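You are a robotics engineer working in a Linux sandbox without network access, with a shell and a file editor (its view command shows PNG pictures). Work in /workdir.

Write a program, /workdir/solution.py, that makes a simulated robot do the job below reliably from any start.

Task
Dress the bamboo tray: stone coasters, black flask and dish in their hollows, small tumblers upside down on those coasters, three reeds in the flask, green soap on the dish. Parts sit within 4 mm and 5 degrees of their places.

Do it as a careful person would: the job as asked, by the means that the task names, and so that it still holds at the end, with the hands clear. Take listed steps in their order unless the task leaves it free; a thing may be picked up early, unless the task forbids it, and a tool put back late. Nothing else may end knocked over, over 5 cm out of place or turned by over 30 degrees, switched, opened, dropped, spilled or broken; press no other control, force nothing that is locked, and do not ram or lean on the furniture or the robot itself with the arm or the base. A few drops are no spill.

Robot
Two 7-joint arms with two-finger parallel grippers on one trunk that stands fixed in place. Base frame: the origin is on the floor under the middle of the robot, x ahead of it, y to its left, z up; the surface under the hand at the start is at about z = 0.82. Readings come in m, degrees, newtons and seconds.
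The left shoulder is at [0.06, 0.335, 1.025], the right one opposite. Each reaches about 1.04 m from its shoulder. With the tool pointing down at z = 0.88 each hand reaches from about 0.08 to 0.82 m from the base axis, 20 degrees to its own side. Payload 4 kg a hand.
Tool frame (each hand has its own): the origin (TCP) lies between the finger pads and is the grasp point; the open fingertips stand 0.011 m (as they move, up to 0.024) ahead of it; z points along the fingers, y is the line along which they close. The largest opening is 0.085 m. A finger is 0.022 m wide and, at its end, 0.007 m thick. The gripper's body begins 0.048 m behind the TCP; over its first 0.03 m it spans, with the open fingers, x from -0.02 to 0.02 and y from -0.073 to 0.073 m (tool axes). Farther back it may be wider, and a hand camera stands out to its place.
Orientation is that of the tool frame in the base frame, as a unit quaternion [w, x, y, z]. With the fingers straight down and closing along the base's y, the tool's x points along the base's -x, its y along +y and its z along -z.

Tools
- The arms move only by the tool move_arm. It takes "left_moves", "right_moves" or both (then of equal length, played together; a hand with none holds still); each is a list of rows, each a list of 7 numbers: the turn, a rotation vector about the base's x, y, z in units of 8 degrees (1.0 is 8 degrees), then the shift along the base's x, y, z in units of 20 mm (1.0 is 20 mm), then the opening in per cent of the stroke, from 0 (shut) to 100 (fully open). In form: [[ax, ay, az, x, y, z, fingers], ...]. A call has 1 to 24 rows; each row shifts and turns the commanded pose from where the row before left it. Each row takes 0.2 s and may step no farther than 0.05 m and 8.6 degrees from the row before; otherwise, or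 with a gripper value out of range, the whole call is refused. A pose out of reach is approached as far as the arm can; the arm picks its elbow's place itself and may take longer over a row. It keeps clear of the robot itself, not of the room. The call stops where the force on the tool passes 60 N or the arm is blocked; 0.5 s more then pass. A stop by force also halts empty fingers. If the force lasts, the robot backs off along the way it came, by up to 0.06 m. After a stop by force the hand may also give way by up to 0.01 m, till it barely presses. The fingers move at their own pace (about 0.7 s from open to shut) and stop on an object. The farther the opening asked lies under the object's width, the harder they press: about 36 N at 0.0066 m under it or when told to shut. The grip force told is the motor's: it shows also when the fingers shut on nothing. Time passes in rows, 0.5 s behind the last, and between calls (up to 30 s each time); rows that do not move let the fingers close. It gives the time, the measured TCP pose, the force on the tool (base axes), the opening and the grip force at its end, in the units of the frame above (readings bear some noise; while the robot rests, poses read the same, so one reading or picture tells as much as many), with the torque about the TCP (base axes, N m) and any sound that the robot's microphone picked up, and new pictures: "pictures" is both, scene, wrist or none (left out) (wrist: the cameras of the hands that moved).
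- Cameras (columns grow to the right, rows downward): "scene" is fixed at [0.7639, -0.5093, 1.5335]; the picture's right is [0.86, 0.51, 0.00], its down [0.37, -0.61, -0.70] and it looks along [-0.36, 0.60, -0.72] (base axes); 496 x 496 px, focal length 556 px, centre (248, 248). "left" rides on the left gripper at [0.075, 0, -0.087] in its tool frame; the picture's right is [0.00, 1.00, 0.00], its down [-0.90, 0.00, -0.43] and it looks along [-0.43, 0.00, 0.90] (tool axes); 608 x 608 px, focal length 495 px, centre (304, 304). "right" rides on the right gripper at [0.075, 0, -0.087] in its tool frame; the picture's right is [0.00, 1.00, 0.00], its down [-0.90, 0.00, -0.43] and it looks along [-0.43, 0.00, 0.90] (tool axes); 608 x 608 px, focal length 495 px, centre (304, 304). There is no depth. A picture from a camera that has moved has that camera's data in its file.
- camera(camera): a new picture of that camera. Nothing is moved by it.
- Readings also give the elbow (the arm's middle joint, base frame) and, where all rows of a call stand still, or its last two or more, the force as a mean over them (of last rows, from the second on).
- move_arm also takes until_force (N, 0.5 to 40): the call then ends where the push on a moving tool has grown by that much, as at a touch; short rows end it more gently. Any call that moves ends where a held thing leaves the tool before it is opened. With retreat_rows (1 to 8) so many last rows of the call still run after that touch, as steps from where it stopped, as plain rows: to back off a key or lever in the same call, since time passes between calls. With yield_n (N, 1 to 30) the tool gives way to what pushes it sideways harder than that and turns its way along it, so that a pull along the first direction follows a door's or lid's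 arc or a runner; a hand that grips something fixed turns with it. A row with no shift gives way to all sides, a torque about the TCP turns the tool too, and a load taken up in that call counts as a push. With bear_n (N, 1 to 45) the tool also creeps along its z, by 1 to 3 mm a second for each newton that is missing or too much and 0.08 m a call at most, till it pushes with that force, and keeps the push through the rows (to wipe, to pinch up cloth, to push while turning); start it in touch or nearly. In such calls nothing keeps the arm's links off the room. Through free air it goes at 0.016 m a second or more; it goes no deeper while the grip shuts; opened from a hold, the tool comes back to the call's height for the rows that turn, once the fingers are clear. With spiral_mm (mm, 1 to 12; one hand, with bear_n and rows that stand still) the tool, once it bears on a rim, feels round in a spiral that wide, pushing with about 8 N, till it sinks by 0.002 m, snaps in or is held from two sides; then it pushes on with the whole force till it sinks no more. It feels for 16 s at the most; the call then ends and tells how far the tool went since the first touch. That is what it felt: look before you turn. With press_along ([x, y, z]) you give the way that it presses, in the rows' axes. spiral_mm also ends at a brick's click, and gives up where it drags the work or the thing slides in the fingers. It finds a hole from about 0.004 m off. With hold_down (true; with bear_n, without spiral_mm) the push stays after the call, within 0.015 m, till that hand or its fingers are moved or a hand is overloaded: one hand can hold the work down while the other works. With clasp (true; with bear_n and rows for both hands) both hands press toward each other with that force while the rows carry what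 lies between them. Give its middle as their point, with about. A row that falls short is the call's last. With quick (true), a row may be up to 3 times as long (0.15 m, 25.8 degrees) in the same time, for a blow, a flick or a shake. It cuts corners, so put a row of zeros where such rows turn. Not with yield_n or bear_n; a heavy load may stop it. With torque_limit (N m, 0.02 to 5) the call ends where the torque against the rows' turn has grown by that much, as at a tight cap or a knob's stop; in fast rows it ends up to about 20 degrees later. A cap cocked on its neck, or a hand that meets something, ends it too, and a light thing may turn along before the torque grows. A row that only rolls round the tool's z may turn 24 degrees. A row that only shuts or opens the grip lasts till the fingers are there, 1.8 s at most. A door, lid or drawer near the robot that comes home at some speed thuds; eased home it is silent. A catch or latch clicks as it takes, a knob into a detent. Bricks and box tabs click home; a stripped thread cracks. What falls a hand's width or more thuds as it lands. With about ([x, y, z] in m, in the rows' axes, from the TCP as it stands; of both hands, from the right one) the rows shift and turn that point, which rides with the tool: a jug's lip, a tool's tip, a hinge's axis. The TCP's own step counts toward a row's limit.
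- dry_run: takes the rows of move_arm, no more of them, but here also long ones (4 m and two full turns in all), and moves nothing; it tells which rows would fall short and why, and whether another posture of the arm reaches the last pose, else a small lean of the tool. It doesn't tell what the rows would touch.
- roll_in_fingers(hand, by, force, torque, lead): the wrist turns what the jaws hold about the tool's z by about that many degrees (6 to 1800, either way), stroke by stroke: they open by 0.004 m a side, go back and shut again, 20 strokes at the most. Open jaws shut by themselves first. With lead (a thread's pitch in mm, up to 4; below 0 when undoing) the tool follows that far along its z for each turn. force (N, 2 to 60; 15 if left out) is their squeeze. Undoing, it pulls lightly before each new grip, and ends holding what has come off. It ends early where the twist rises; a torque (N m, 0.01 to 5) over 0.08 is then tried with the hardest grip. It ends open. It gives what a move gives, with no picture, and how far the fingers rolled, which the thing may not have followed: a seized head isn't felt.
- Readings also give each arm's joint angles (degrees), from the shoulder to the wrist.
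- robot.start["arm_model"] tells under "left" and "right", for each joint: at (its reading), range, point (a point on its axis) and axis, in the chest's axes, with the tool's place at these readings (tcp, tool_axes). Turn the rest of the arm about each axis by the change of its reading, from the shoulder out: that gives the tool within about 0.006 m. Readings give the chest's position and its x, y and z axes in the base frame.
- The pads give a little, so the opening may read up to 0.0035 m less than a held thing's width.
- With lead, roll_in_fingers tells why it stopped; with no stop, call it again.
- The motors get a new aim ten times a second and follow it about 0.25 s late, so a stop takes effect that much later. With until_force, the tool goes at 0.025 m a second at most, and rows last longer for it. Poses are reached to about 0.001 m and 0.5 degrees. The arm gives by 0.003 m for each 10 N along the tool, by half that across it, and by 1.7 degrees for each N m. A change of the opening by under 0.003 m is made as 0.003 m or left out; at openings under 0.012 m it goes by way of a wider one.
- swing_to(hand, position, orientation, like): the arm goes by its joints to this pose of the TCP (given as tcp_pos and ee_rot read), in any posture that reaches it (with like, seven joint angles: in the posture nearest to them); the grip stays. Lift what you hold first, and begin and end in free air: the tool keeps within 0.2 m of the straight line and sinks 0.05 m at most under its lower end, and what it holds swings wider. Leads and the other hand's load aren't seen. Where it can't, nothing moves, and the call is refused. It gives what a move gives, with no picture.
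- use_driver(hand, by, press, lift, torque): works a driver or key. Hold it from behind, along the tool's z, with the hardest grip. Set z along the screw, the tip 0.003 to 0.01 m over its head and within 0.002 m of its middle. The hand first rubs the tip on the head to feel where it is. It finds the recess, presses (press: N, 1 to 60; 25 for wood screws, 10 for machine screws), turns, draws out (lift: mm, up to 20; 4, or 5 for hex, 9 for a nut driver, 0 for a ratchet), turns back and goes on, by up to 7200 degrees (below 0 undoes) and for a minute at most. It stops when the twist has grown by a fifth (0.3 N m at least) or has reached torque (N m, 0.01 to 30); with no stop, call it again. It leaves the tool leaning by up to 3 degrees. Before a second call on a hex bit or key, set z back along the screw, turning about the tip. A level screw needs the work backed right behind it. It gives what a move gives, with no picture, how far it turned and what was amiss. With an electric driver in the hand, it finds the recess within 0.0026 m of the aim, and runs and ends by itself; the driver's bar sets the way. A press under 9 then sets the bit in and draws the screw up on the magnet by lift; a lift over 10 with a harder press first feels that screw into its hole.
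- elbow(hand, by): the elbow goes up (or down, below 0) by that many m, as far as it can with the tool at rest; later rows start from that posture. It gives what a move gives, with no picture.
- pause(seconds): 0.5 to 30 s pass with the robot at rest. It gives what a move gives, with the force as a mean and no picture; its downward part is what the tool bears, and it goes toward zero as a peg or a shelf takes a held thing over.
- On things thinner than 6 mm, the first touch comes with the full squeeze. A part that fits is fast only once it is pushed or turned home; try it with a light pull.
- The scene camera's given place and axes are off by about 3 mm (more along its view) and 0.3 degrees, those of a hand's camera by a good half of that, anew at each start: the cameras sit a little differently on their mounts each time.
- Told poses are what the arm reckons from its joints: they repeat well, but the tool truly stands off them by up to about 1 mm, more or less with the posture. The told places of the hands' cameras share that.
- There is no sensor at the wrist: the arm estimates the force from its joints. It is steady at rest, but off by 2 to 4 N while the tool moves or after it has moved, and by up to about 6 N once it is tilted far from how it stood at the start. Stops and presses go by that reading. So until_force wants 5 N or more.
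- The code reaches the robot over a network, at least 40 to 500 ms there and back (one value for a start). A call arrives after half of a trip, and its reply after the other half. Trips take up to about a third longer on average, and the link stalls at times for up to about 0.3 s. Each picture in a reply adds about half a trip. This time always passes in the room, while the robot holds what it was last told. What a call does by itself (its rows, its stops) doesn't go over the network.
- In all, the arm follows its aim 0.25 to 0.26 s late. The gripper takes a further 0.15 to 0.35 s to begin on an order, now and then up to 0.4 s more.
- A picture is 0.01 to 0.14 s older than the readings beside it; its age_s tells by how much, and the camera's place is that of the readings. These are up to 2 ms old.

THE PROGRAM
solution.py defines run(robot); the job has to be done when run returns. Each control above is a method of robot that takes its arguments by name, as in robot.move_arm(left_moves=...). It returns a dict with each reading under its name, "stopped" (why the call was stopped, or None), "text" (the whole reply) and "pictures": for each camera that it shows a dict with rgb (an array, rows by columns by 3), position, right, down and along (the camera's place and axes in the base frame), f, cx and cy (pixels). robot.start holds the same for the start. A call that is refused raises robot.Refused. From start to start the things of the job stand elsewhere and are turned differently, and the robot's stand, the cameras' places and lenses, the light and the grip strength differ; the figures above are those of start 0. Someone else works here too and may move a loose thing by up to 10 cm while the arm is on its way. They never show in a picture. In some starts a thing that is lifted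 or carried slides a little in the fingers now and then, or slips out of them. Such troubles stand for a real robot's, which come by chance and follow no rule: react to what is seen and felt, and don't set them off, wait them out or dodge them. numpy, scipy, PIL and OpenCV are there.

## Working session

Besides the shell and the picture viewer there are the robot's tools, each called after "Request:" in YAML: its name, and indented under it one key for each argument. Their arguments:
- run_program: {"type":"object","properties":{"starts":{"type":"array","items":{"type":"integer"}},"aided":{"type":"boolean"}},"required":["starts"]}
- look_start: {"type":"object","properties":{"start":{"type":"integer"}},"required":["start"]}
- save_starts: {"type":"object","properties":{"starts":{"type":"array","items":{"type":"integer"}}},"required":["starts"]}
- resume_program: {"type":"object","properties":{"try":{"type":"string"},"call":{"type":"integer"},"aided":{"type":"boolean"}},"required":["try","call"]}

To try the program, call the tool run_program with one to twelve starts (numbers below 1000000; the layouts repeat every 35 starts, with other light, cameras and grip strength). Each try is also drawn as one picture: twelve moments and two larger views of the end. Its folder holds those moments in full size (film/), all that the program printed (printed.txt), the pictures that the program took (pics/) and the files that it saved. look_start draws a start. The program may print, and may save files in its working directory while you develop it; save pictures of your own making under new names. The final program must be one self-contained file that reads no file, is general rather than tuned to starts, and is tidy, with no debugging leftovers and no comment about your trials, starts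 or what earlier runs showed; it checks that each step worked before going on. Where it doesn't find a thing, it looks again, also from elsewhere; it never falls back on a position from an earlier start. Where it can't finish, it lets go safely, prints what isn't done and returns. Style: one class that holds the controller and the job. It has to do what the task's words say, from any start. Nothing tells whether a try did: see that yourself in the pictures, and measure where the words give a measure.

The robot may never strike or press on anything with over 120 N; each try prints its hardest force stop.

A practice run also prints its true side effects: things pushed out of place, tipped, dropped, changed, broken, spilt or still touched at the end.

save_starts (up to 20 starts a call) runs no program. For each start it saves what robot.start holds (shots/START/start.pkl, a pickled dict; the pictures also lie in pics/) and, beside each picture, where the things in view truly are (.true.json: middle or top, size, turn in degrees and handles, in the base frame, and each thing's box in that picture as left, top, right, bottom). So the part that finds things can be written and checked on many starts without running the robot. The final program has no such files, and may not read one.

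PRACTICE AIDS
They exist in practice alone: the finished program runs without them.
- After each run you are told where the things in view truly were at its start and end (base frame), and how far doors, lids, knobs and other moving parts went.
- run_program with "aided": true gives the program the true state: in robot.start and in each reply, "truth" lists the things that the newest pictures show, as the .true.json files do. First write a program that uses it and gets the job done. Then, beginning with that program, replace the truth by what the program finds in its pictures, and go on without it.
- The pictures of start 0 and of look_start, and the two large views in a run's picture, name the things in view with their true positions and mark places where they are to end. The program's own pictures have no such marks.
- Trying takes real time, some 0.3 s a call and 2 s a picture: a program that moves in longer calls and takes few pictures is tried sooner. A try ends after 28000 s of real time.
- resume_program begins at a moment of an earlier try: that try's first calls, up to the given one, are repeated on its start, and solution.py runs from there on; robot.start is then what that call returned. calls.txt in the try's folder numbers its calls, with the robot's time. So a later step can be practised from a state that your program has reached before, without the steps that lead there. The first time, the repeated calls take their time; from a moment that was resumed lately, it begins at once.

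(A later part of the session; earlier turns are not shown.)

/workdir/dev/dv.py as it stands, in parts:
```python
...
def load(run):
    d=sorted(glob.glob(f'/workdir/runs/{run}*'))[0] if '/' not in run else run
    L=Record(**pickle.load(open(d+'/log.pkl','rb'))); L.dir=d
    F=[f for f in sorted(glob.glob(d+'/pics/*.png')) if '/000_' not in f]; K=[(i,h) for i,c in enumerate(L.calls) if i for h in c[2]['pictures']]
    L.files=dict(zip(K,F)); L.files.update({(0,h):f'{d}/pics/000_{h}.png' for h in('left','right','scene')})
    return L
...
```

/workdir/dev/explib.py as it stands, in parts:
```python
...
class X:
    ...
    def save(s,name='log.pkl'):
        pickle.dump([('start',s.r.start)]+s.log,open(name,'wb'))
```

```bash
cd /workdir; for d in runs/033_start*; do cmp -s $d/solution.py solution.py && echo "$d same" || echo "$d DIFFERENT"; done
sed -n 1095,1440p solution.py
```

```text
runs/033_start272 same
runs/033_start273 same
runs/033_start274 same
runs/033_start275 same
runs/033_start276 same
runs/033_start277 same
runs/033_start278 same
runs/033_start279 same
runs/033_start280 same
runs/033_start281 same
runs/033_start282 same
runs/033_start305 same
        return thing.is_sure

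    def look_down(self, point, height, aside=0.0):
        """A list with the picture of a point that the handier arm takes from above, or an empty one."""
        options = []
        for hand, heading, rise in product(SIDES, (-60, -30, 0, 30, 60), (0, 0.04, 0.08)):
            tool = frame(point) @ turn("z", heading) @ pointing((-0.3 * (height + rise), aside, height + rise), 0, 28)
            cost = self.strain(hand, tool) + self.crowding(tool, hand_spheres(STROKE), 0.01)
            cost += length(self.tools[hand][:3, 3] - point) + abs(heading) / 600 + 5 * rise + 20 * (hand in self.grips)
            options.append((cost, hand, tool))
        cost, hand, tool = min(options, key=lambda option: option[0])
        if hand not in self.grips:
            self.openings[hand] = STROKE
        return [self.look(hand)] if cost < BLOCKED and self.park(self.other(hand)) and self.travel(hand, tool) else []

    def inspect(self, thing):
        """Takes a close look at a thing, then if need be one from farther aside; tells whether it is there.

        One that may have fallen has to show from two sides.
        """
        middle = self.body(thing).pose[:3, 3]
        height = max(CRUISE + 0.06 - middle[2], 0.14)
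        for asides in [(0.04, -0.04) if thing.is_handled else (0,), (0.09, -0.09)]:
            if self.confirm(thing, [view for aside in asides for view in self.look_down(middle, height, aside)]):
                return True
        return False

    def find(self, thing):
        """Looks for a thing: near its last place, then twice all over the counter.

        A place at which it couldn't be taken may only look like it, and so is tried later.
        """
        last = np.r_[self.body(thing).pose[:2, 3], COUNTER]
        seats = [seat for seat in (thing.home, thing.is_handled and thing.seat)
                 if seat and length(self.seat_pose(seat)[:2, 3] - last[:2]) < 0.06]
        for heading, least in ((None, 0.3), (0, 0.22), (-25, 0.22)):
            thing.is_known = False
            if heading is None:
                views = self.look_down(last, 0.28, 0.05) + self.look_down(last, 0.28, -0.05)
                corners = last[:2] - 0.2, last[:2] + 0.2
            else:
                views, corners = self.scan(heading), WORKSPACE
            if not views:
                continue
            for seat in seats:
                self.note_seated(thing, seat)
                if self.confirm(thing, views) and self.inspect(thing):
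                    return True
            for place in sorted(self.search(thing, views, *corners)[:3],
                                key=lambda place: 0.2 * len(self.misses_at(thing, place.pose)) - place.merit):
                if place.merit > least:
                    self.note_found(thing, place)
                    if self.inspect(thing):
                        return True
        thing.is_known = thing.is_sure = False
        return False

    def locate(self, thing):
        """Makes sure where a thing is, and what it stands on; tells whether that is known now."""
        if thing.base is not None and not self.locate(thing.base):
            return False
        return thing.is_sure or (thing.is_known and self.inspect(thing)) or self.find(thing)

    def check_grip(self, hand, views):
        """Measures how a thing sits in a hand. An earlier picture helps to tell it from what lies behind."""
        grip, thing, view = self.grips[hand], self.grips[hand].thing, views[-1]
        if thing.kind == "reed":
            # A reed may be as bright as the tray, but it is never as yellow.
            images, spread = [100 * (view.image[..., [2] * 3] + 8) / (view.image[..., [0] * 3] + 8)], (1, 0.3, 1.5)
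        else:
            images, spread = [other.image for other in views[-2:]] * (len(views) > 1), (2.5, 0.5, 2.5)
        views = [view] + [Record(**{**vars(view), "image": image}) for image in images]
        pivot, proof = view.tool @ frame(grip.pivot), thing.shape.proof
        pose, support = self.fit_leaning(thing, views, (*spread, 0.6, 0.8, 0.6), pivot, product([0], range(-6, 7, 2)))
        # A poor fit may mean that the thing is cocked. A reed sought that widely would be mistaken for a finger.
        if support < proof + 0.17 and thing.kind != "reed":
            leans = product((0, -10, 10), range(-32, 33, 8))
            cocked, cocked_support = self.fit_leaning(thing, views, (3, 1.5, 4, 4, 4, 2), pivot, leans)
            if cocked_support > max(support + 0.1, proof):
                pose, support = cocked, cocked_support
        if support > proof - 0.1:
            grip.pose = inverse(view.tool) @ pose
            self.relocate(thing, pose)

    def misfit(self, thing):
        """How far a thing is from its seat; under 1 if it sits well."""
        shape, seat = thing.shape, self.seat_pose(thing.seat)
        offset = (self.body(thing).pose - self.body(thing, seat).pose)[:3, 3]
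        yaw = 0 if shape.is_round else 90 - abs(90 - angle(thing.pose[:3, 0], seat[:3, 0]))
        return max(length(offset) / 0.0026, angle(thing.pose[:3, 2], seat[:3, 2]) / 3.5, yaw / 3.5)

    def is_seated(self, thing):
        return thing.is_sure and not self.holder(thing) and self.misfit(thing) < 1

    # ------------------------------------------------------------ handling things

    def pick(self, hand, grasp):
        """Takes a thing and lifts it; tells whether it is in the hand."""
        thing = grasp.thing
        stance, half = self.stance(thing, thing.pose)
        planned, top = stance[:3, 3], stance[2, 3] + half[2]
        pads = carried(thing.pose @ inverse(grasp.pose), PAD + (0, 0, fingertip(grasp.width)))
        low = top + 0.008 - pads[:, 2].min()
        high = low + max(CRUISE - top, 0.03)
        self.openings[hand] = min(grasp.width + TAKE_GAP, STROKE)
        if not self.park(self.other(hand)):
            return False
        for step, rise in ((self.travel, high), (self.move, low)):
            if not step(hand, raised(thing.pose @ inverse(grasp.pose), rise)):
                return False
            if not self.confirm(thing, [self.look(hand)]) or length(self.body(thing).pose[:3, 3] - planned) > 0.008:
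                self.shift(hand, (high - rise) * UP)
                return False
        tool = thing.pose @ inverse(grasp.pose)
        if self.move(hand, raised(tool, low)):
            self.feel(hand, tool, 0.004)
            if length((self.tools[hand] - tool)[:3, 3]) < 0.004:
                self.close(hand, grasp)
        outward = thing.pose[:3, 2] if thing.kind == "reed" and thing.base is not None else UP
        thing.is_sure = hand in self.grips
        if thing.is_sure:
            thing.base, thing.is_handled, thing.misses = None, True, []
        self.shift(hand, self.cruise(thing, thing.pose) * outward, pace=0.015)
        return self.still_holds(hand)

    def close(self, hand, grasp):
        """Shuts a hand till it grips a thing well, and opens it again if it finds something else or nothing."""
        for squeeze in grasp.squeezes:
            self.set_fingers(hand, grasp.width - squeeze)
            if self.is_gripping(hand, 12):
                break
        if self.is_gripping(hand, 5) and -0.008 < self.readings[hand + "_gripper_width"] - grasp.width < 0.004:
            self.grips[hand] = Record(**vars(grasp))
        else:
            self.set_fingers(hand, min(grasp.width + TAKE_GAP, STROKE))

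    def release(self, hand):
        self.set_fingers(hand, min(self.grips.pop(hand).width + PUT_GAP, STROKE))

    def still_holds(self, hand):
        """Whether a hand has its thing. One that has slipped out counts as lost."""
        if hand in self.grips and not self.is_gripping(hand):
            thing = self.grips.pop(hand).thing
            thing.is_known = thing.is_sure = self.holder(thing) is not None
        return hand in self.grips

    def pass_over(self, giver, meeting):
        """Turns the thing in a hand on its side and gives it to the other hand."""
        taker, grip = self.other(giver), self.grips[giver]
        if not self.travel(giver, meeting):
            return
        self.check_grip(giver, [self.look(giver)])
        thing, (cost, meeting, regrasp) = grip.thing, self.plan_pass(giver, grip)
        if cost >= BLOCKED or not self.travel(giver, meeting):
            return
        self.openings[taker] = min(regrasp.width + TAKE_GAP + 0.006, STROKE)

        def before(gap):
            return thing.pose @ inverse(regrasp.pose) @ frame(gap * regrasp.way_out)

        for step, gap in ((self.travel, STANDOFF), (self.move, 0.035)):
            if not (self.still_holds(giver) and step(taker, before(gap))):
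                break
            view = self.look(taker)
            view.blockers += hand_solids(self.tools[giver], self.readings[giver + "_gripper_width"])
            pose, support = self.fit(thing, [view], (2, 2, 2, 1.5, 1.5, 1.5), frame(self.body(thing).pose[:3, 3]))
            if support > thing.shape.proof + 0.1:
                grip.pose, thing.pose = inverse(self.tools[giver]) @ pose, pose
            else:
                self.check_grip(giver, [self.look(giver)])
        else:
            if self.move(taker, before(0.035)) and self.feel(taker, before(0), 0.004):
                self.close(taker, regrasp)
        leaver, way_out = (giver, grip.way_out) if taker in self.grips else (taker, regrasp.way_out)
        if leaver == giver and self.still_holds(giver):
            self.release(giver)
        self.move(leaver, self.tools[leaver] @ frame(0.08 * way_out))
        self.park(leaver)

    def put(self, hand, seat):
        """Sets the thing in a hand on a seat, and lets go if it touches down deep enough to be in it.

        After misses it aims a little off, in the direction in which things slide in the fingers.
        """
        grip = self.grips[hand]
        thing, spin, views = grip.thing, self.put_costs(hand, [grip], seat)[1][0], []
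        forward = unit((self.seat_pose(seat, spin) @ inverse(grip.pose))[:3, 0] * (1, 1, 0))
        nudge = frame(NUDGES[grip.misses % len(NUDGES)] * forward)
        tolerance = (0.0017 + seat.depth / 10 if seat.depth else 0.005) + 0.0003 * grip.misses
        grip.misses += 1

        def aim(rise):
            return nudge @ self.seat_pose(seat, spin, rise)

        def above(rise):
            return aim(rise) @ inverse(grip.pose)

        def way_to(rise):
            return (aim(rise) - thing.pose)[:3, 3]

        def measure(is_grip_seen=thing.kind != "reed"):
            views.append(self.look(hand))
            if self.still_holds(hand) and is_grip_seen:
                self.check_grip(hand, views)
            return hand in self.grips and self.track_base(seat.base, views[-1:])

        high, low = self.cruise(thing, self.seat_pose(seat)), seat.depth + 0.008
        if not self.park(self.other(hand)):
            return
        if thing.kind == "reed" and seat.base is not None:
            # A reed's foot shows well against the bare tray in front of the flask, but not against the flask.
            tray = self.things[0].pose
            backdrop = carried(tray, (FLASK_HOLLOW, -0.034 * np.sign(tray[0, 1]), 2 * SHAPES["tray"].half[2]))
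            behind = on_level((above(high) @ MOUNT)[:3, 3], aim(high)[:3, 3], backdrop[2])
            if self.travel(hand, frame(backdrop - behind) @ above(high)):
                measure(True)
        if not (self.still_holds(hand) and self.travel(hand, above(high)) and measure()):
            return
        if self.move(hand, above(low)) and measure() and self.move(hand, above(low)):
            for _ in range(3):
                if length(way_to(low)[:2]) > 0.0005 and self.still_holds(hand):
                    self.shift(hand, way_to(low))
            if self.still_holds(hand):
                self.feel(hand, frame(way_to(-0.007)) @ self.tools[hand])
        if self.still_holds(hand) and -0.0045 < -way_to(0)[2] < tolerance:
            self.release(hand)
            self.note_seated(thing, seat, spin)
            self.shift(hand, max(high - seat.depth, 0.07) * UP, pace=0.015)
            self.confirm(thing, [self.look(hand)])
        elif hand in self.grips:
            self.shift(hand, way_to(high), pace=0.015)

    def set_aside(self, hand):
        """Frees a hand: at a free place if it can, else on whatever it feels beneath."""
        seat = self.spare_seat(hand)
        for _ in range(3):
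            if seat is not None and self.still_holds(hand):
                self.put(hand, seat)
        if self.still_holds(hand):
            thing = self.grips[hand].thing
            stance, half = self.stance(thing, thing.pose)
            self.feel(hand, raised(self.tools[hand], COUNTER - 0.01 + half[2] - stance[2, 3]), 0.004)
            if self.readings["stopped"]:
                self.release(hand)
                thing.is_known = thing.is_sure = False
            self.shift(hand, 0.1 * UP)

    # ------------------------------------------------------------ the job

    def advance(self, thing):
        """Takes the next step that brings a thing nearer to its seat; tells whether there was one."""
        hand = self.holder(thing)
        if hand is None:
            cost, hand, grasp = self.plan_take(thing)
            if hand is None or (cost > thing.detour and not self.has_room(thing)):
                return False
            thing.misses.append(Record(hand=hand, grasp=grasp, place=self.body(thing).pose[:3, 3]))
            if not self.pick(hand, grasp) and thing.is_handled and not thing.is_sure:
                thing.is_known = False
        elif self.needs_passing(thing) and (plan := self.plan_pass(hand, self.grips[hand]))[0] < BLOCKED:
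            self.pass_over(hand, plan[1])
        elif self.can_seat(hand):
            self.put(hand, thing.seat)
        else:
            self.set_aside(hand)
            thing.detour += DETOUR / 2
        for hand in SIDES:
            self.still_holds(hand)
        return True

    def settle(self, thing):
        """Brings a thing to its seat, whatever becomes of it on the way."""
        for steps_left in range(12, -1, -1):
            if not (self.locate(thing) and self.locate(thing.seat.base)) or self.is_seated(thing):
                break
            if not (steps_left and self.advance(thing)):
                break
        if self.holder(thing):
            self.set_aside(self.holder(thing))

    def assign(self, kind, seat):
        """Gives a seat to the nearest spare thing of a kind."""
        spare = [thing for thing in self.things if thing.kind == kind and thing.seat is None]
        thing = min(spare, key=lambda thing: length((thing.pose - self.seat_pose(seat))[:3, 3]))
        thing.seat = seat
        return thing

    def parts(self):
        """The parts with their seats, in the order of the task."""
        tray, seat = self.things[0], self.seat_on
        coasters = [self.assign("coaster", seat(tray, frame((x, 0, 0)), TRAY_DEPTH)) for x in COASTER_HOLLOWS]
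        flask = self.assign("flask", seat(tray, frame((FLASK_HOLLOW, 0, 0)), TRAY_DEPTH))
        dish = self.assign("dish", seat(tray, frame((DISH_HOLLOW, 0, 0)), TRAY_DEPTH))
        height = 2 * (SHAPES["coaster"].half[2] + SHAPES["tumbler"].half[2]) - TRAY_DEPTH
        tumblers = [self.assign("tumbler", seat(tray, frame((x, 0, height)) @ turn("x", 180), needs=coaster))
                    for x, coaster in zip(COASTER_HOLLOWS, coasters)]
        reeds = [self.assign("reed", seat(flask, frame((x, 0, 0)) @ turn("y", lean), FLASK_DEPTH, flask))
                 for x, lean in FLASK_HOLES]
        soap = self.assign("soap", seat(dish, np.eye(4), DISH_DEPTH, dish))
        return [*coasters, flask, dish, *tumblers, *reeds, soap]

    def review(self, parts):
        """Looks the tray over; what doesn't seem to sit well is left in doubt. Coasters show by their tumblers."""
        tray = self.things[0]
        views = [view for x in (-0.085, 0.085) for view in self.look_down(carried(tray.pose, (x, 0, 0.05)), 0.22)]
        for thing in parts:
            if views and thing.kind != "coaster" and self.is_seated(thing):
                thing.is_sure = self.confirm(thing, views) and self.misfit(thing) < 1

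    def dress(self):
        """Does the job and tells what remains undone."""
        if not self.survey():
            return ["the tray and the reeds weren't both found"]
        parts = self.parts()
        for _ in range(3):
            for thing in parts:
                are_hands_free = all(grip.thing is thing for grip in self.grips.values())
                if are_hands_free and (thing.seat.needs is None or self.is_seated(thing.seat.needs)):
                    self.settle(thing)
            self.review(parts)
            if all(map(self.is_seated, parts)):
                break
        return [f"a {thing.kind} isn't seen to be in its place" for thing in parts if not self.is_seated(thing)]

    def work(self):
        """Does the job, and ends with the hands empty and clear."""
        try:
            undone = self.dress()
        except self.robot.Refused as refusal:
            undone = [f"the robot refused a move ({refusal})"]
        with suppress(self.robot.Refused):
            for hand in SIDES:
                if self.still_holds(hand):
                    self.set_aside(hand)
                self.park(hand)
        print("Not done: " + "; ".join(undone) + "." if undone else "The tray is dressed.")


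def run(robot):
    TrayDresser(robot).work()
```

```bash
cd /workdir; mkdir -p /tmp/chk; cat > /tmp/chk/looks.py <<'EOF'
import json, glob, os, sys
import numpy as np
from scipy.spatial.transform import Rotation
M = np.eye(4); M[:3,3] = (0.075,0,-0.087); M[:3,:3] = Rotation.from_euler("zy",(90,-25.475),degrees=True).as_matrix()
for d in sorted(glob.glob('runs/033_start*')):
    out=[]
    for f in sorted(glob.glob(d+'/pics/*.json')):
        n=os.path.basename(f)[:-5]
        if 'scene' in n or n.startswith('000'): continue
        j=json.load(open(f))
        C=np.eye(4); C[:3,3]=j['position']; C[:3,:3]=np.array([j['right'],j['down'],j['along']]).T
        T=C@np.linalg.inv(M)
        lean=np.degrees(np.arccos(np.clip(-T[2,2],-1,1)))
        out.append((n,lean,T[:3,3]))
    print(d)
    print('  ',' '.join(f"{n[:3]}{n[4]}({p[2]:.2f})" for n,l,p in out[8:] if abs(l-28)<1.0))
EOF
python3 /tmp/chk/looks.py
```

```text
runs/033_start272
   030l(1.00) 229l(1.10) 232l(1.10) 234l(1.09) 240l(1.09) 253r(1.10) 255r(1.10) 285r(0.95) 289l(1.09) 291l(1.09)
runs/033_start273
   030l(1.00) 042l(1.10) 045l(1.10) 048l(0.98) 050l(0.98) 079l(0.98) 082l(0.98) 084l(0.98) 086l(1.10) 089l(1.10) 091l(0.98) 103l(1.10) 105l(1.10) 107l(0.98) 110l(0.98) 121l(1.10) 123l(1.10) 126l(0.98) 128l(0.98) 318r(1.10) 320r(1.10) 322r(1.09) 329r(1.09) 349r(0.95) 351r(1.09) 353r(1.09)
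runs/033_start274
   030l(1.00) 032l(1.00) 253l(1.10) 286r(0.95) 288r(1.09) 290r(1.09)
runs/033_start275
   030l(1.00) 259r(1.10) 263r(1.08) 294r(0.95) 296r(1.09) 298r(1.09)
runs/033_start276
   030r(0.98) 032r(0.98) 035r(1.00) 091r(0.99) 094r(0.99) 096r(0.99) 098r(1.10) 101r(1.10) 103r(0.99) 310r(1.09) 313r(1.09)
runs/033_start277
   031l(0.98) 033l(0.99) 036l(1.00) 038l(1.00) 276r(1.10) 306r(0.95) 309r(1.09) 311r(1.09)
runs/033_start278
   031r(0.98) 033r(1.00) 238r(1.10) 240r(1.10) 299r(1.09) 301r(1.09)
runs/033_start279
   030r(1.00) 289r(1.09) 291r(1.09)
runs/033_start280
   034r(0.98) 037r(1.00) 302l(1.09) 304l(1.09)
runs/033_start281
   260r(1.10) 262r(1.10) 265r(1.08) 273r(1.09) 294r(1.09) 296r(1.09)
runs/033_start282
   030l(1.00) 032l(1.00) 045r(0.98) 048r(0.98) 051r(0.98) 056l(1.10) 059l(1.10) 061l(0.98) 285r(1.10) 287r(1.10) 289r(1.09) 297r(1.09) 323r(1.09) 325r(1.09)
runs/033_start305
   030r(1.06) 032r(1.00) 035r(1.00) 140l(1.00) 142l(1.00) 144l(1.00) 147l(1.10) 149l(1.10) 151l(1.00) 324r(1.09) 326r(1.09)
```

```bash
cd /workdir; cat > /tmp/chk/mont.py <<'EOF'
import sys, glob, os
from PIL import Image, ImageDraw
def mont(items, out, size=300, cols=6):
    rows=(len(items)+cols-1)//cols
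    im=Image.new('RGB',(cols*size,rows*size))
    for i,(f,label) in enumerate(items):
        t=Image.open(f).convert('RGB').resize((size,size),Image.LANCZOS)
        d=ImageDraw.Draw(t); d.rectangle((0,0,110,13),fill=(0,0,0)); d.text((2,1),label,fill=(255,255,0))
        im.paste(t,((i%cols)*size,(i//cols)*size))
    im.save(out)
def rng(start,a,b):
    r=[]
    for f in sorted(glob.glob(f'runs/033_start{start}/pics/*.png')):
        n=os.path.basename(f)[:-4]
        if a<=int(n[:3])<=b: r.append((f,f'{start} {n}'))
    return r
if __name__=='__main__':
    mont(rng(273,28,135),'/tmp/chk/a273.png',size=260,cols=7)
    mont(rng(272,205,262)+rng(273,300,330),'/tmp/chk/b.png',size=260,cols=7)
    mont(rng(276,85,112)+rng(305,130,160)+rng(282,42,70),'/tmp/chk/c.png',size=260,cols=7)
    mont(rng(278,218,246)+rng(281,240,275)+rng(282,266,298),'/tmp/chk/d.png',size=260,cols=7)
EOF
python3 /tmp/chk/mont.py
```

```text
(no output)
```

View /tmp/chk/a273.png

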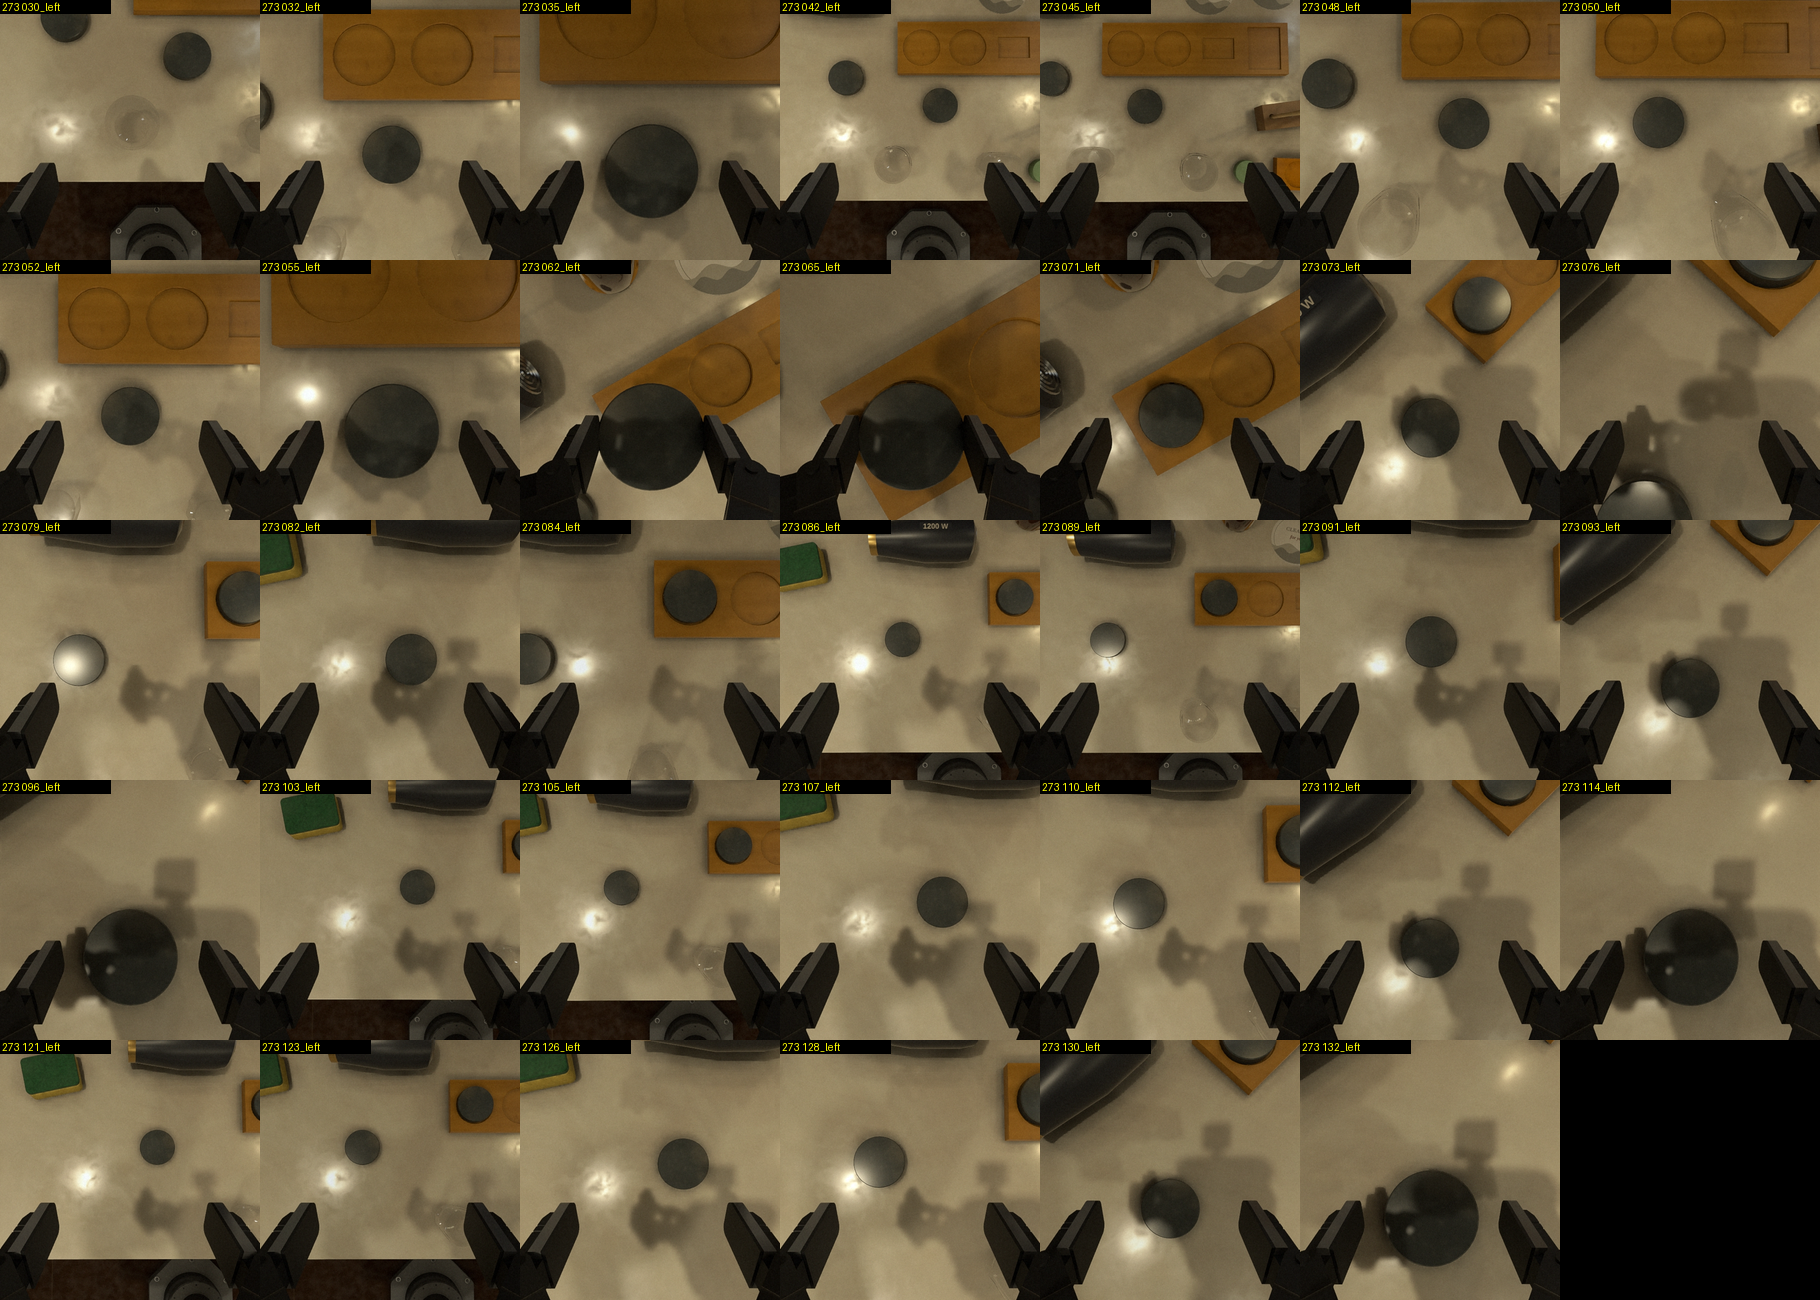

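View /tmp/chk/b.png

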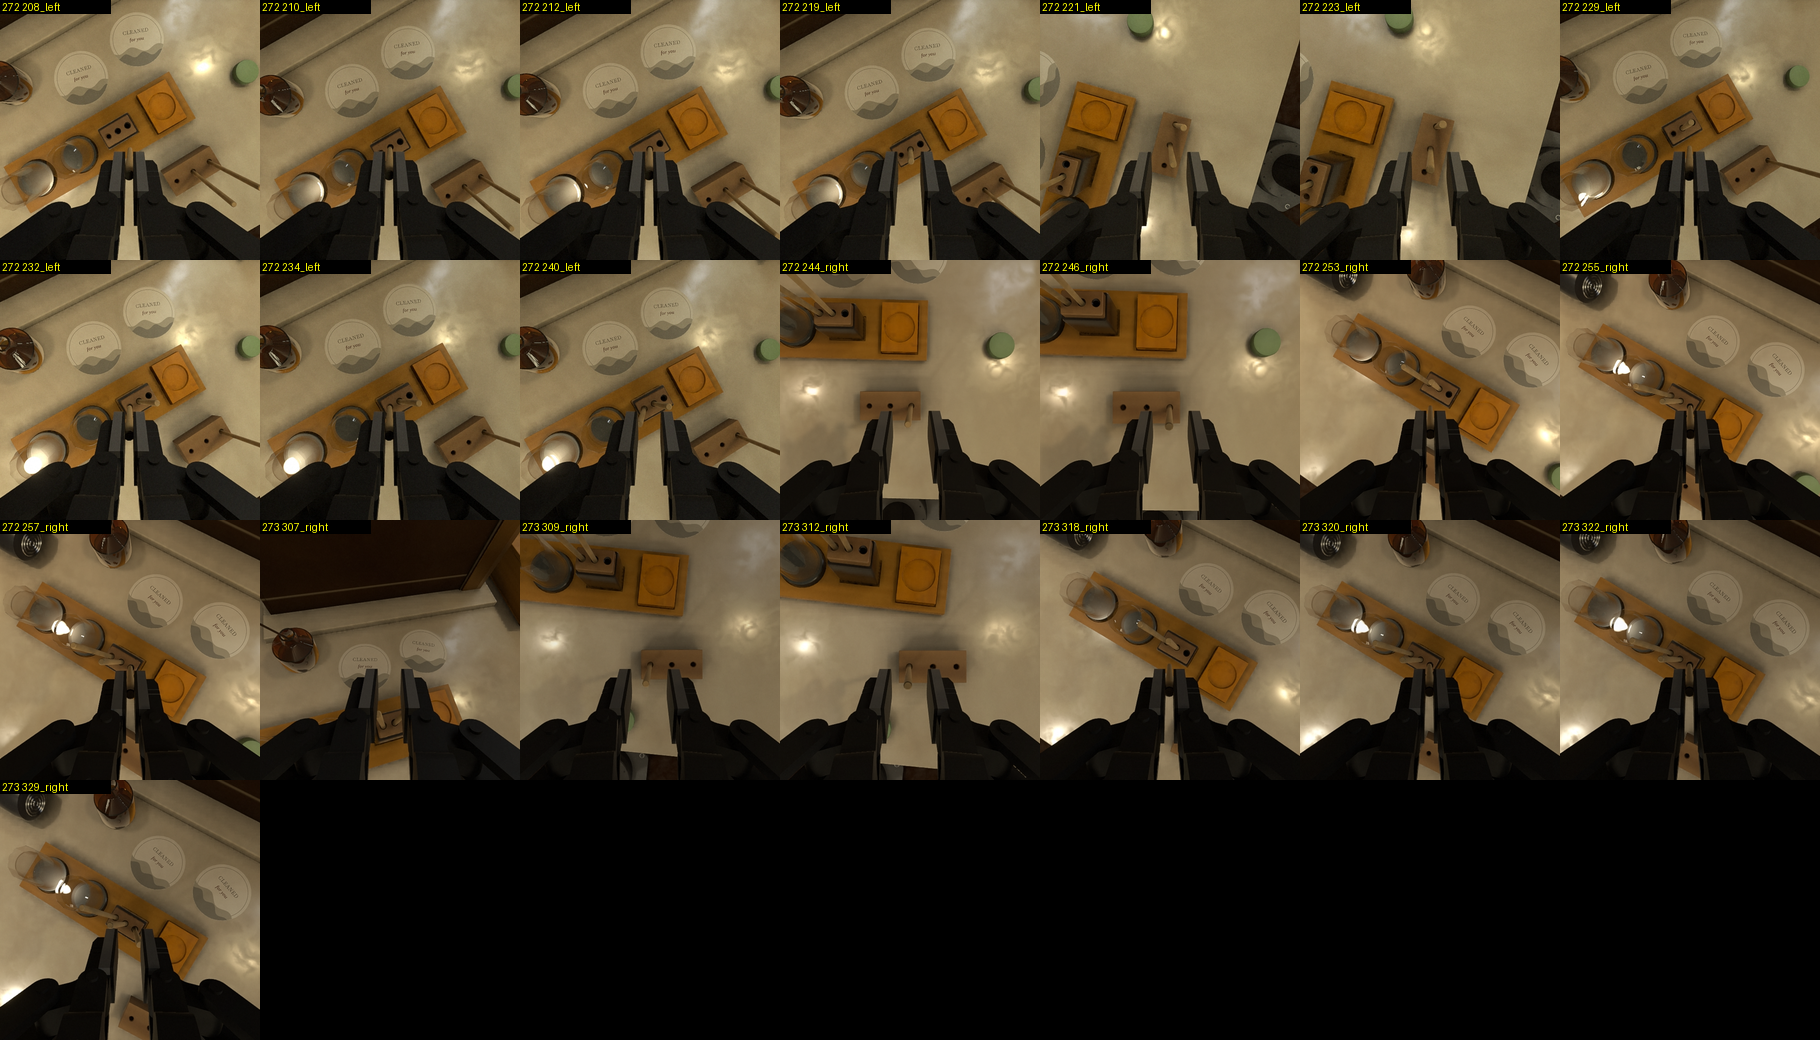

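View /tmp/chk/c.png

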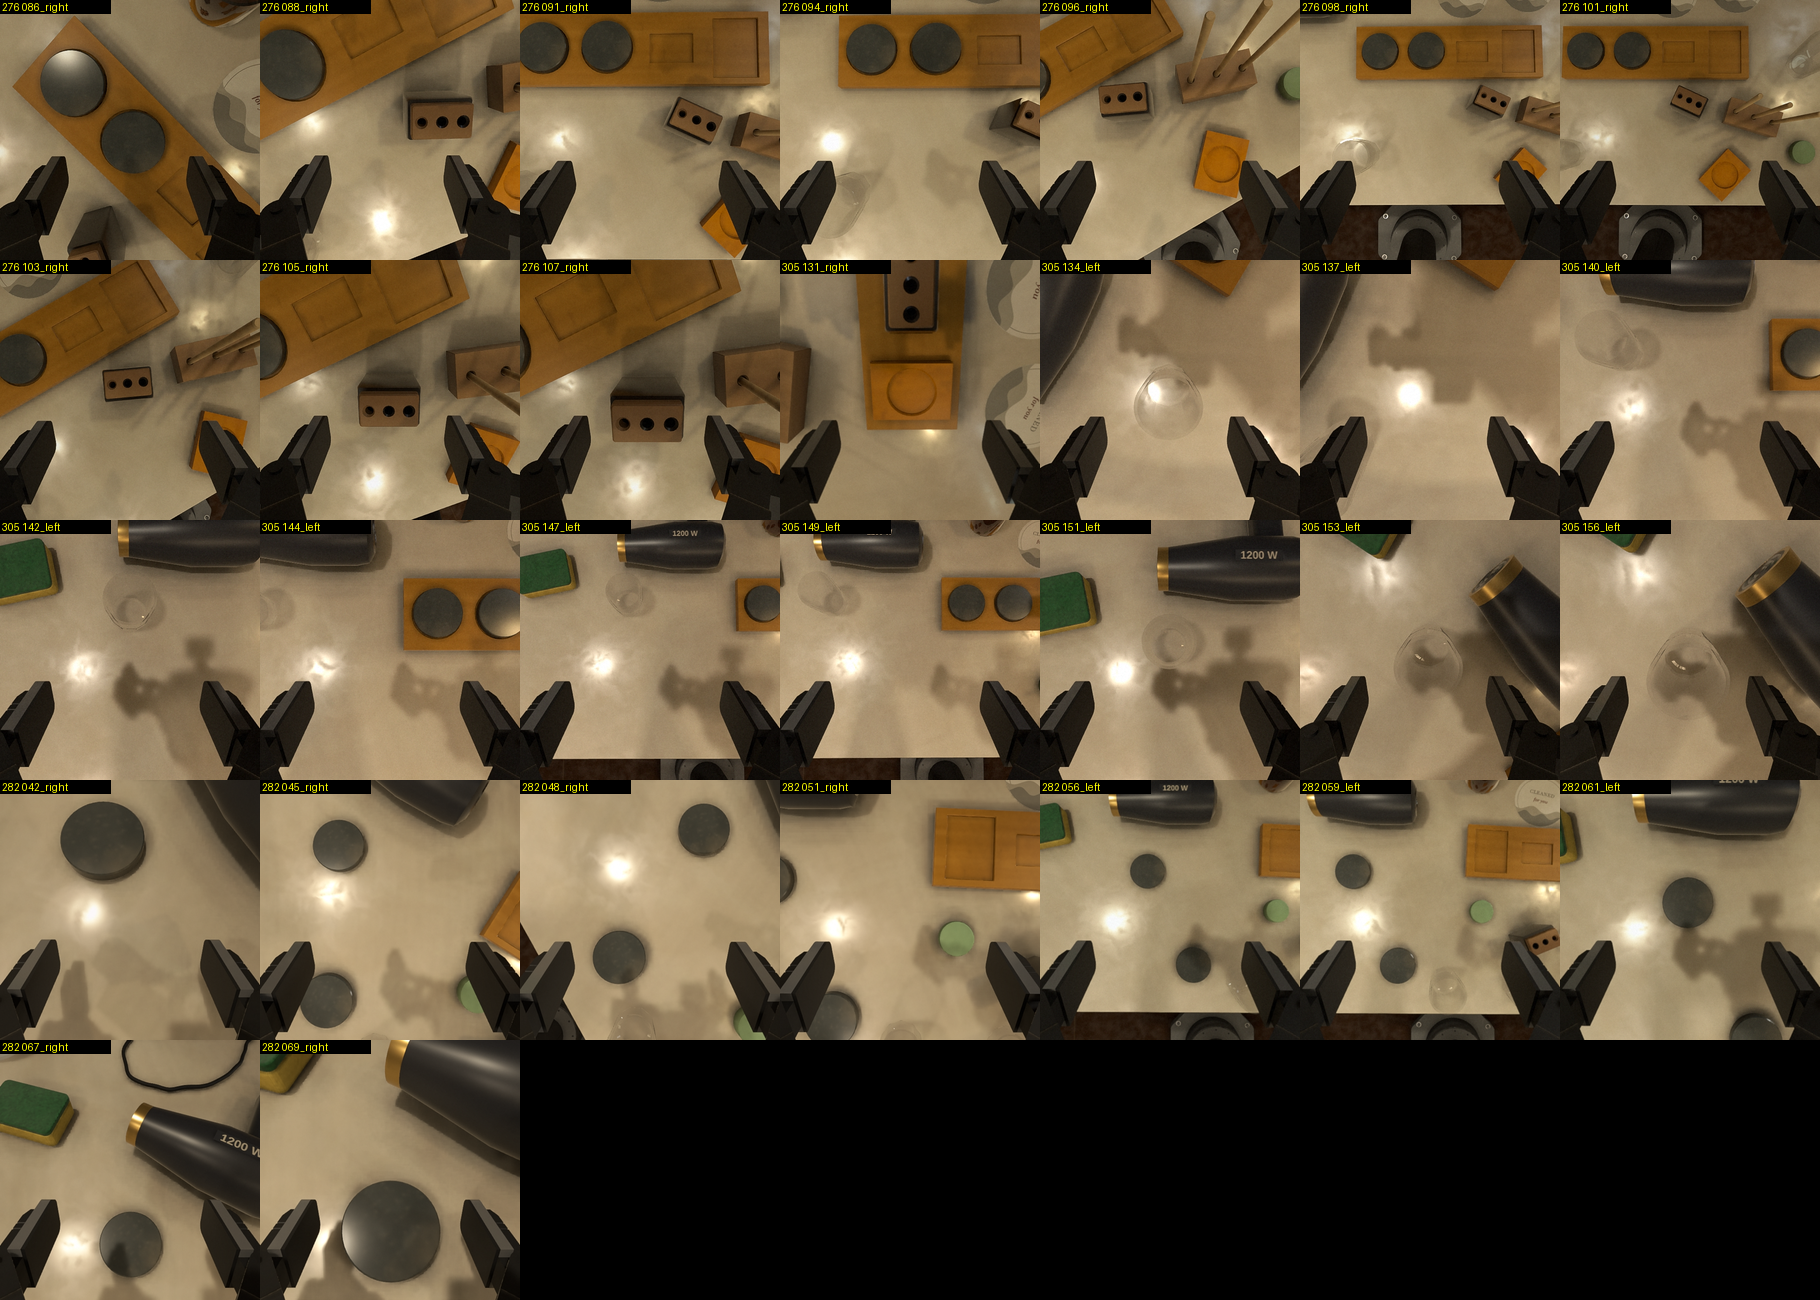

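View /tmp/chk/d.png

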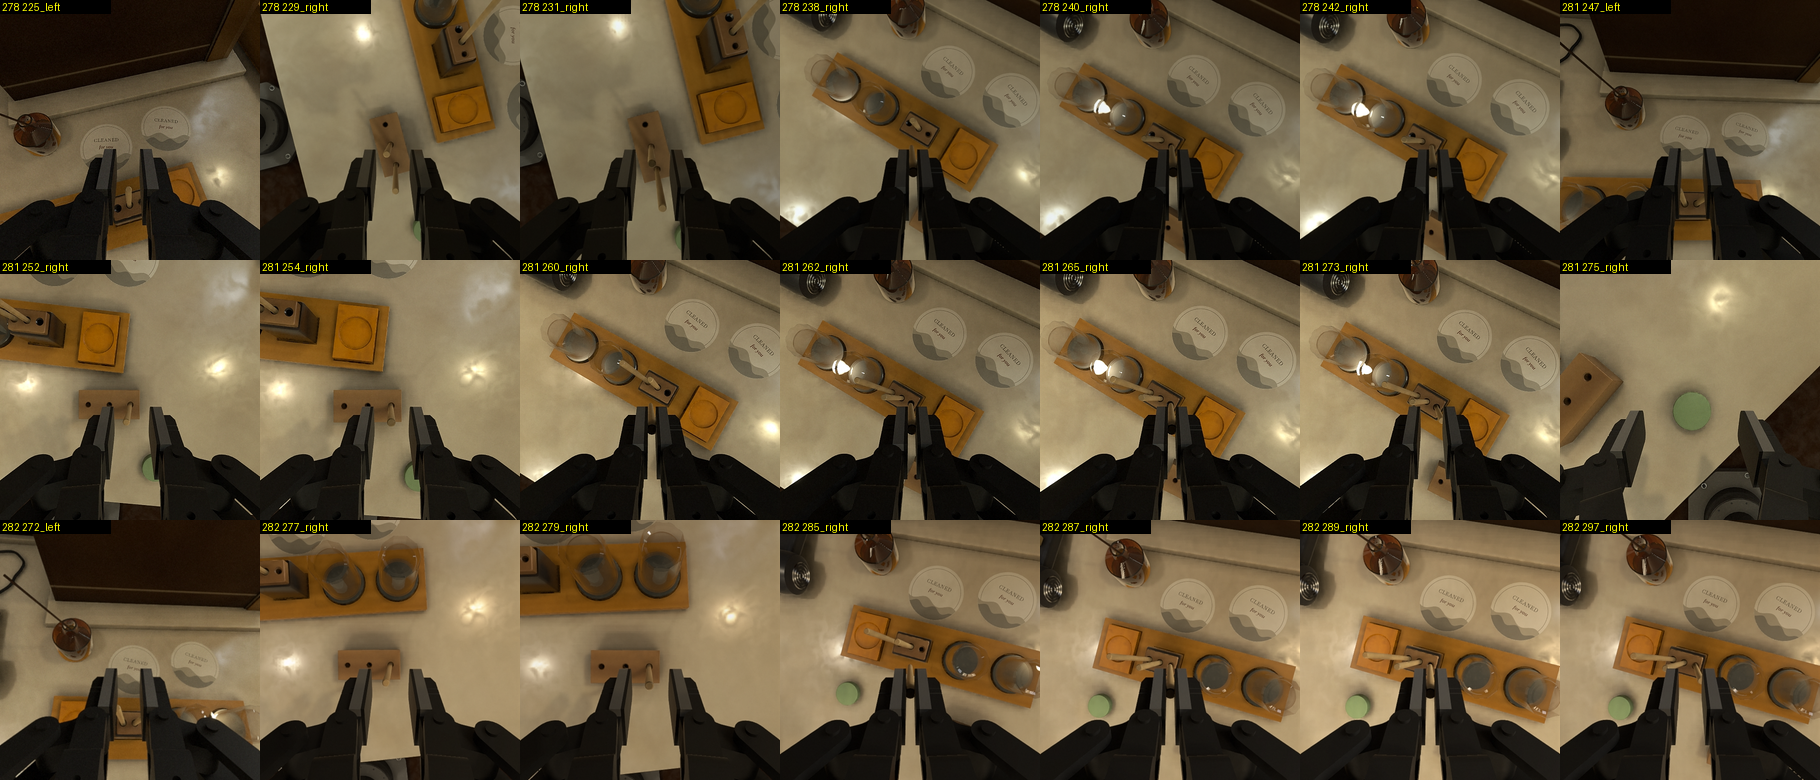

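```bash
cd /workdir; sed -n '33,43p;94,104p;113,122p' runs/033_start273/calls.txt | cut -c1-220
```

```text
33 94.3 s move_arm
34 95.1 s move_arm
35 99.5 s move_arm
36 100.2 s move_arm
37 101.9 s move_arm
38 102.7 s move_arm
39 104.5 s move_arm
40 105.3 s move_arm
41 106.9 s move_arm
42 107.7 s move_arm
43 108.7 s move_arm
94 187.2 s move_arm
95 189.2 s move_arm
96 190.6 s move_arm
97 193.0 s move_arm
98 193.8 s move_arm
99 195.5 s move_arm
100 196.3 s move_arm
101 199.5 s move_arm
102 200.3 s move_arm
103 201.9 s move_arm
104 202.7 s move_arm
113 218.0 s move_arm
114 218.7 s move_arm
115 220.6 s move_arm
116 221.3 s move_arm
117 223.3 s move_arm
118 226.2 s move_arm
119 228.2 s move_arm
120 230.1 s move_arm
121 230.9 s move_arm
122 236.6 s move_arm
```

```bash
cd /workdir; cat > /tmp/chk/m2.py <<'EOF'
import sys; sys.path.insert(0,'/tmp/chk')
from mont import *
mont(rng(277,28,400),'/tmp/chk/e277.png',size=190,cols=10)
items=[]
for s in (272,273,274,275,276,277,278,279,280,281,282,305):
    items+=rng(s,0,999)[-2:]
mont(items,'/tmp/chk/ends.png',size=310,cols=6)
EOF
python3 /tmp/chk/m2.py
```

```text
(no output)
```

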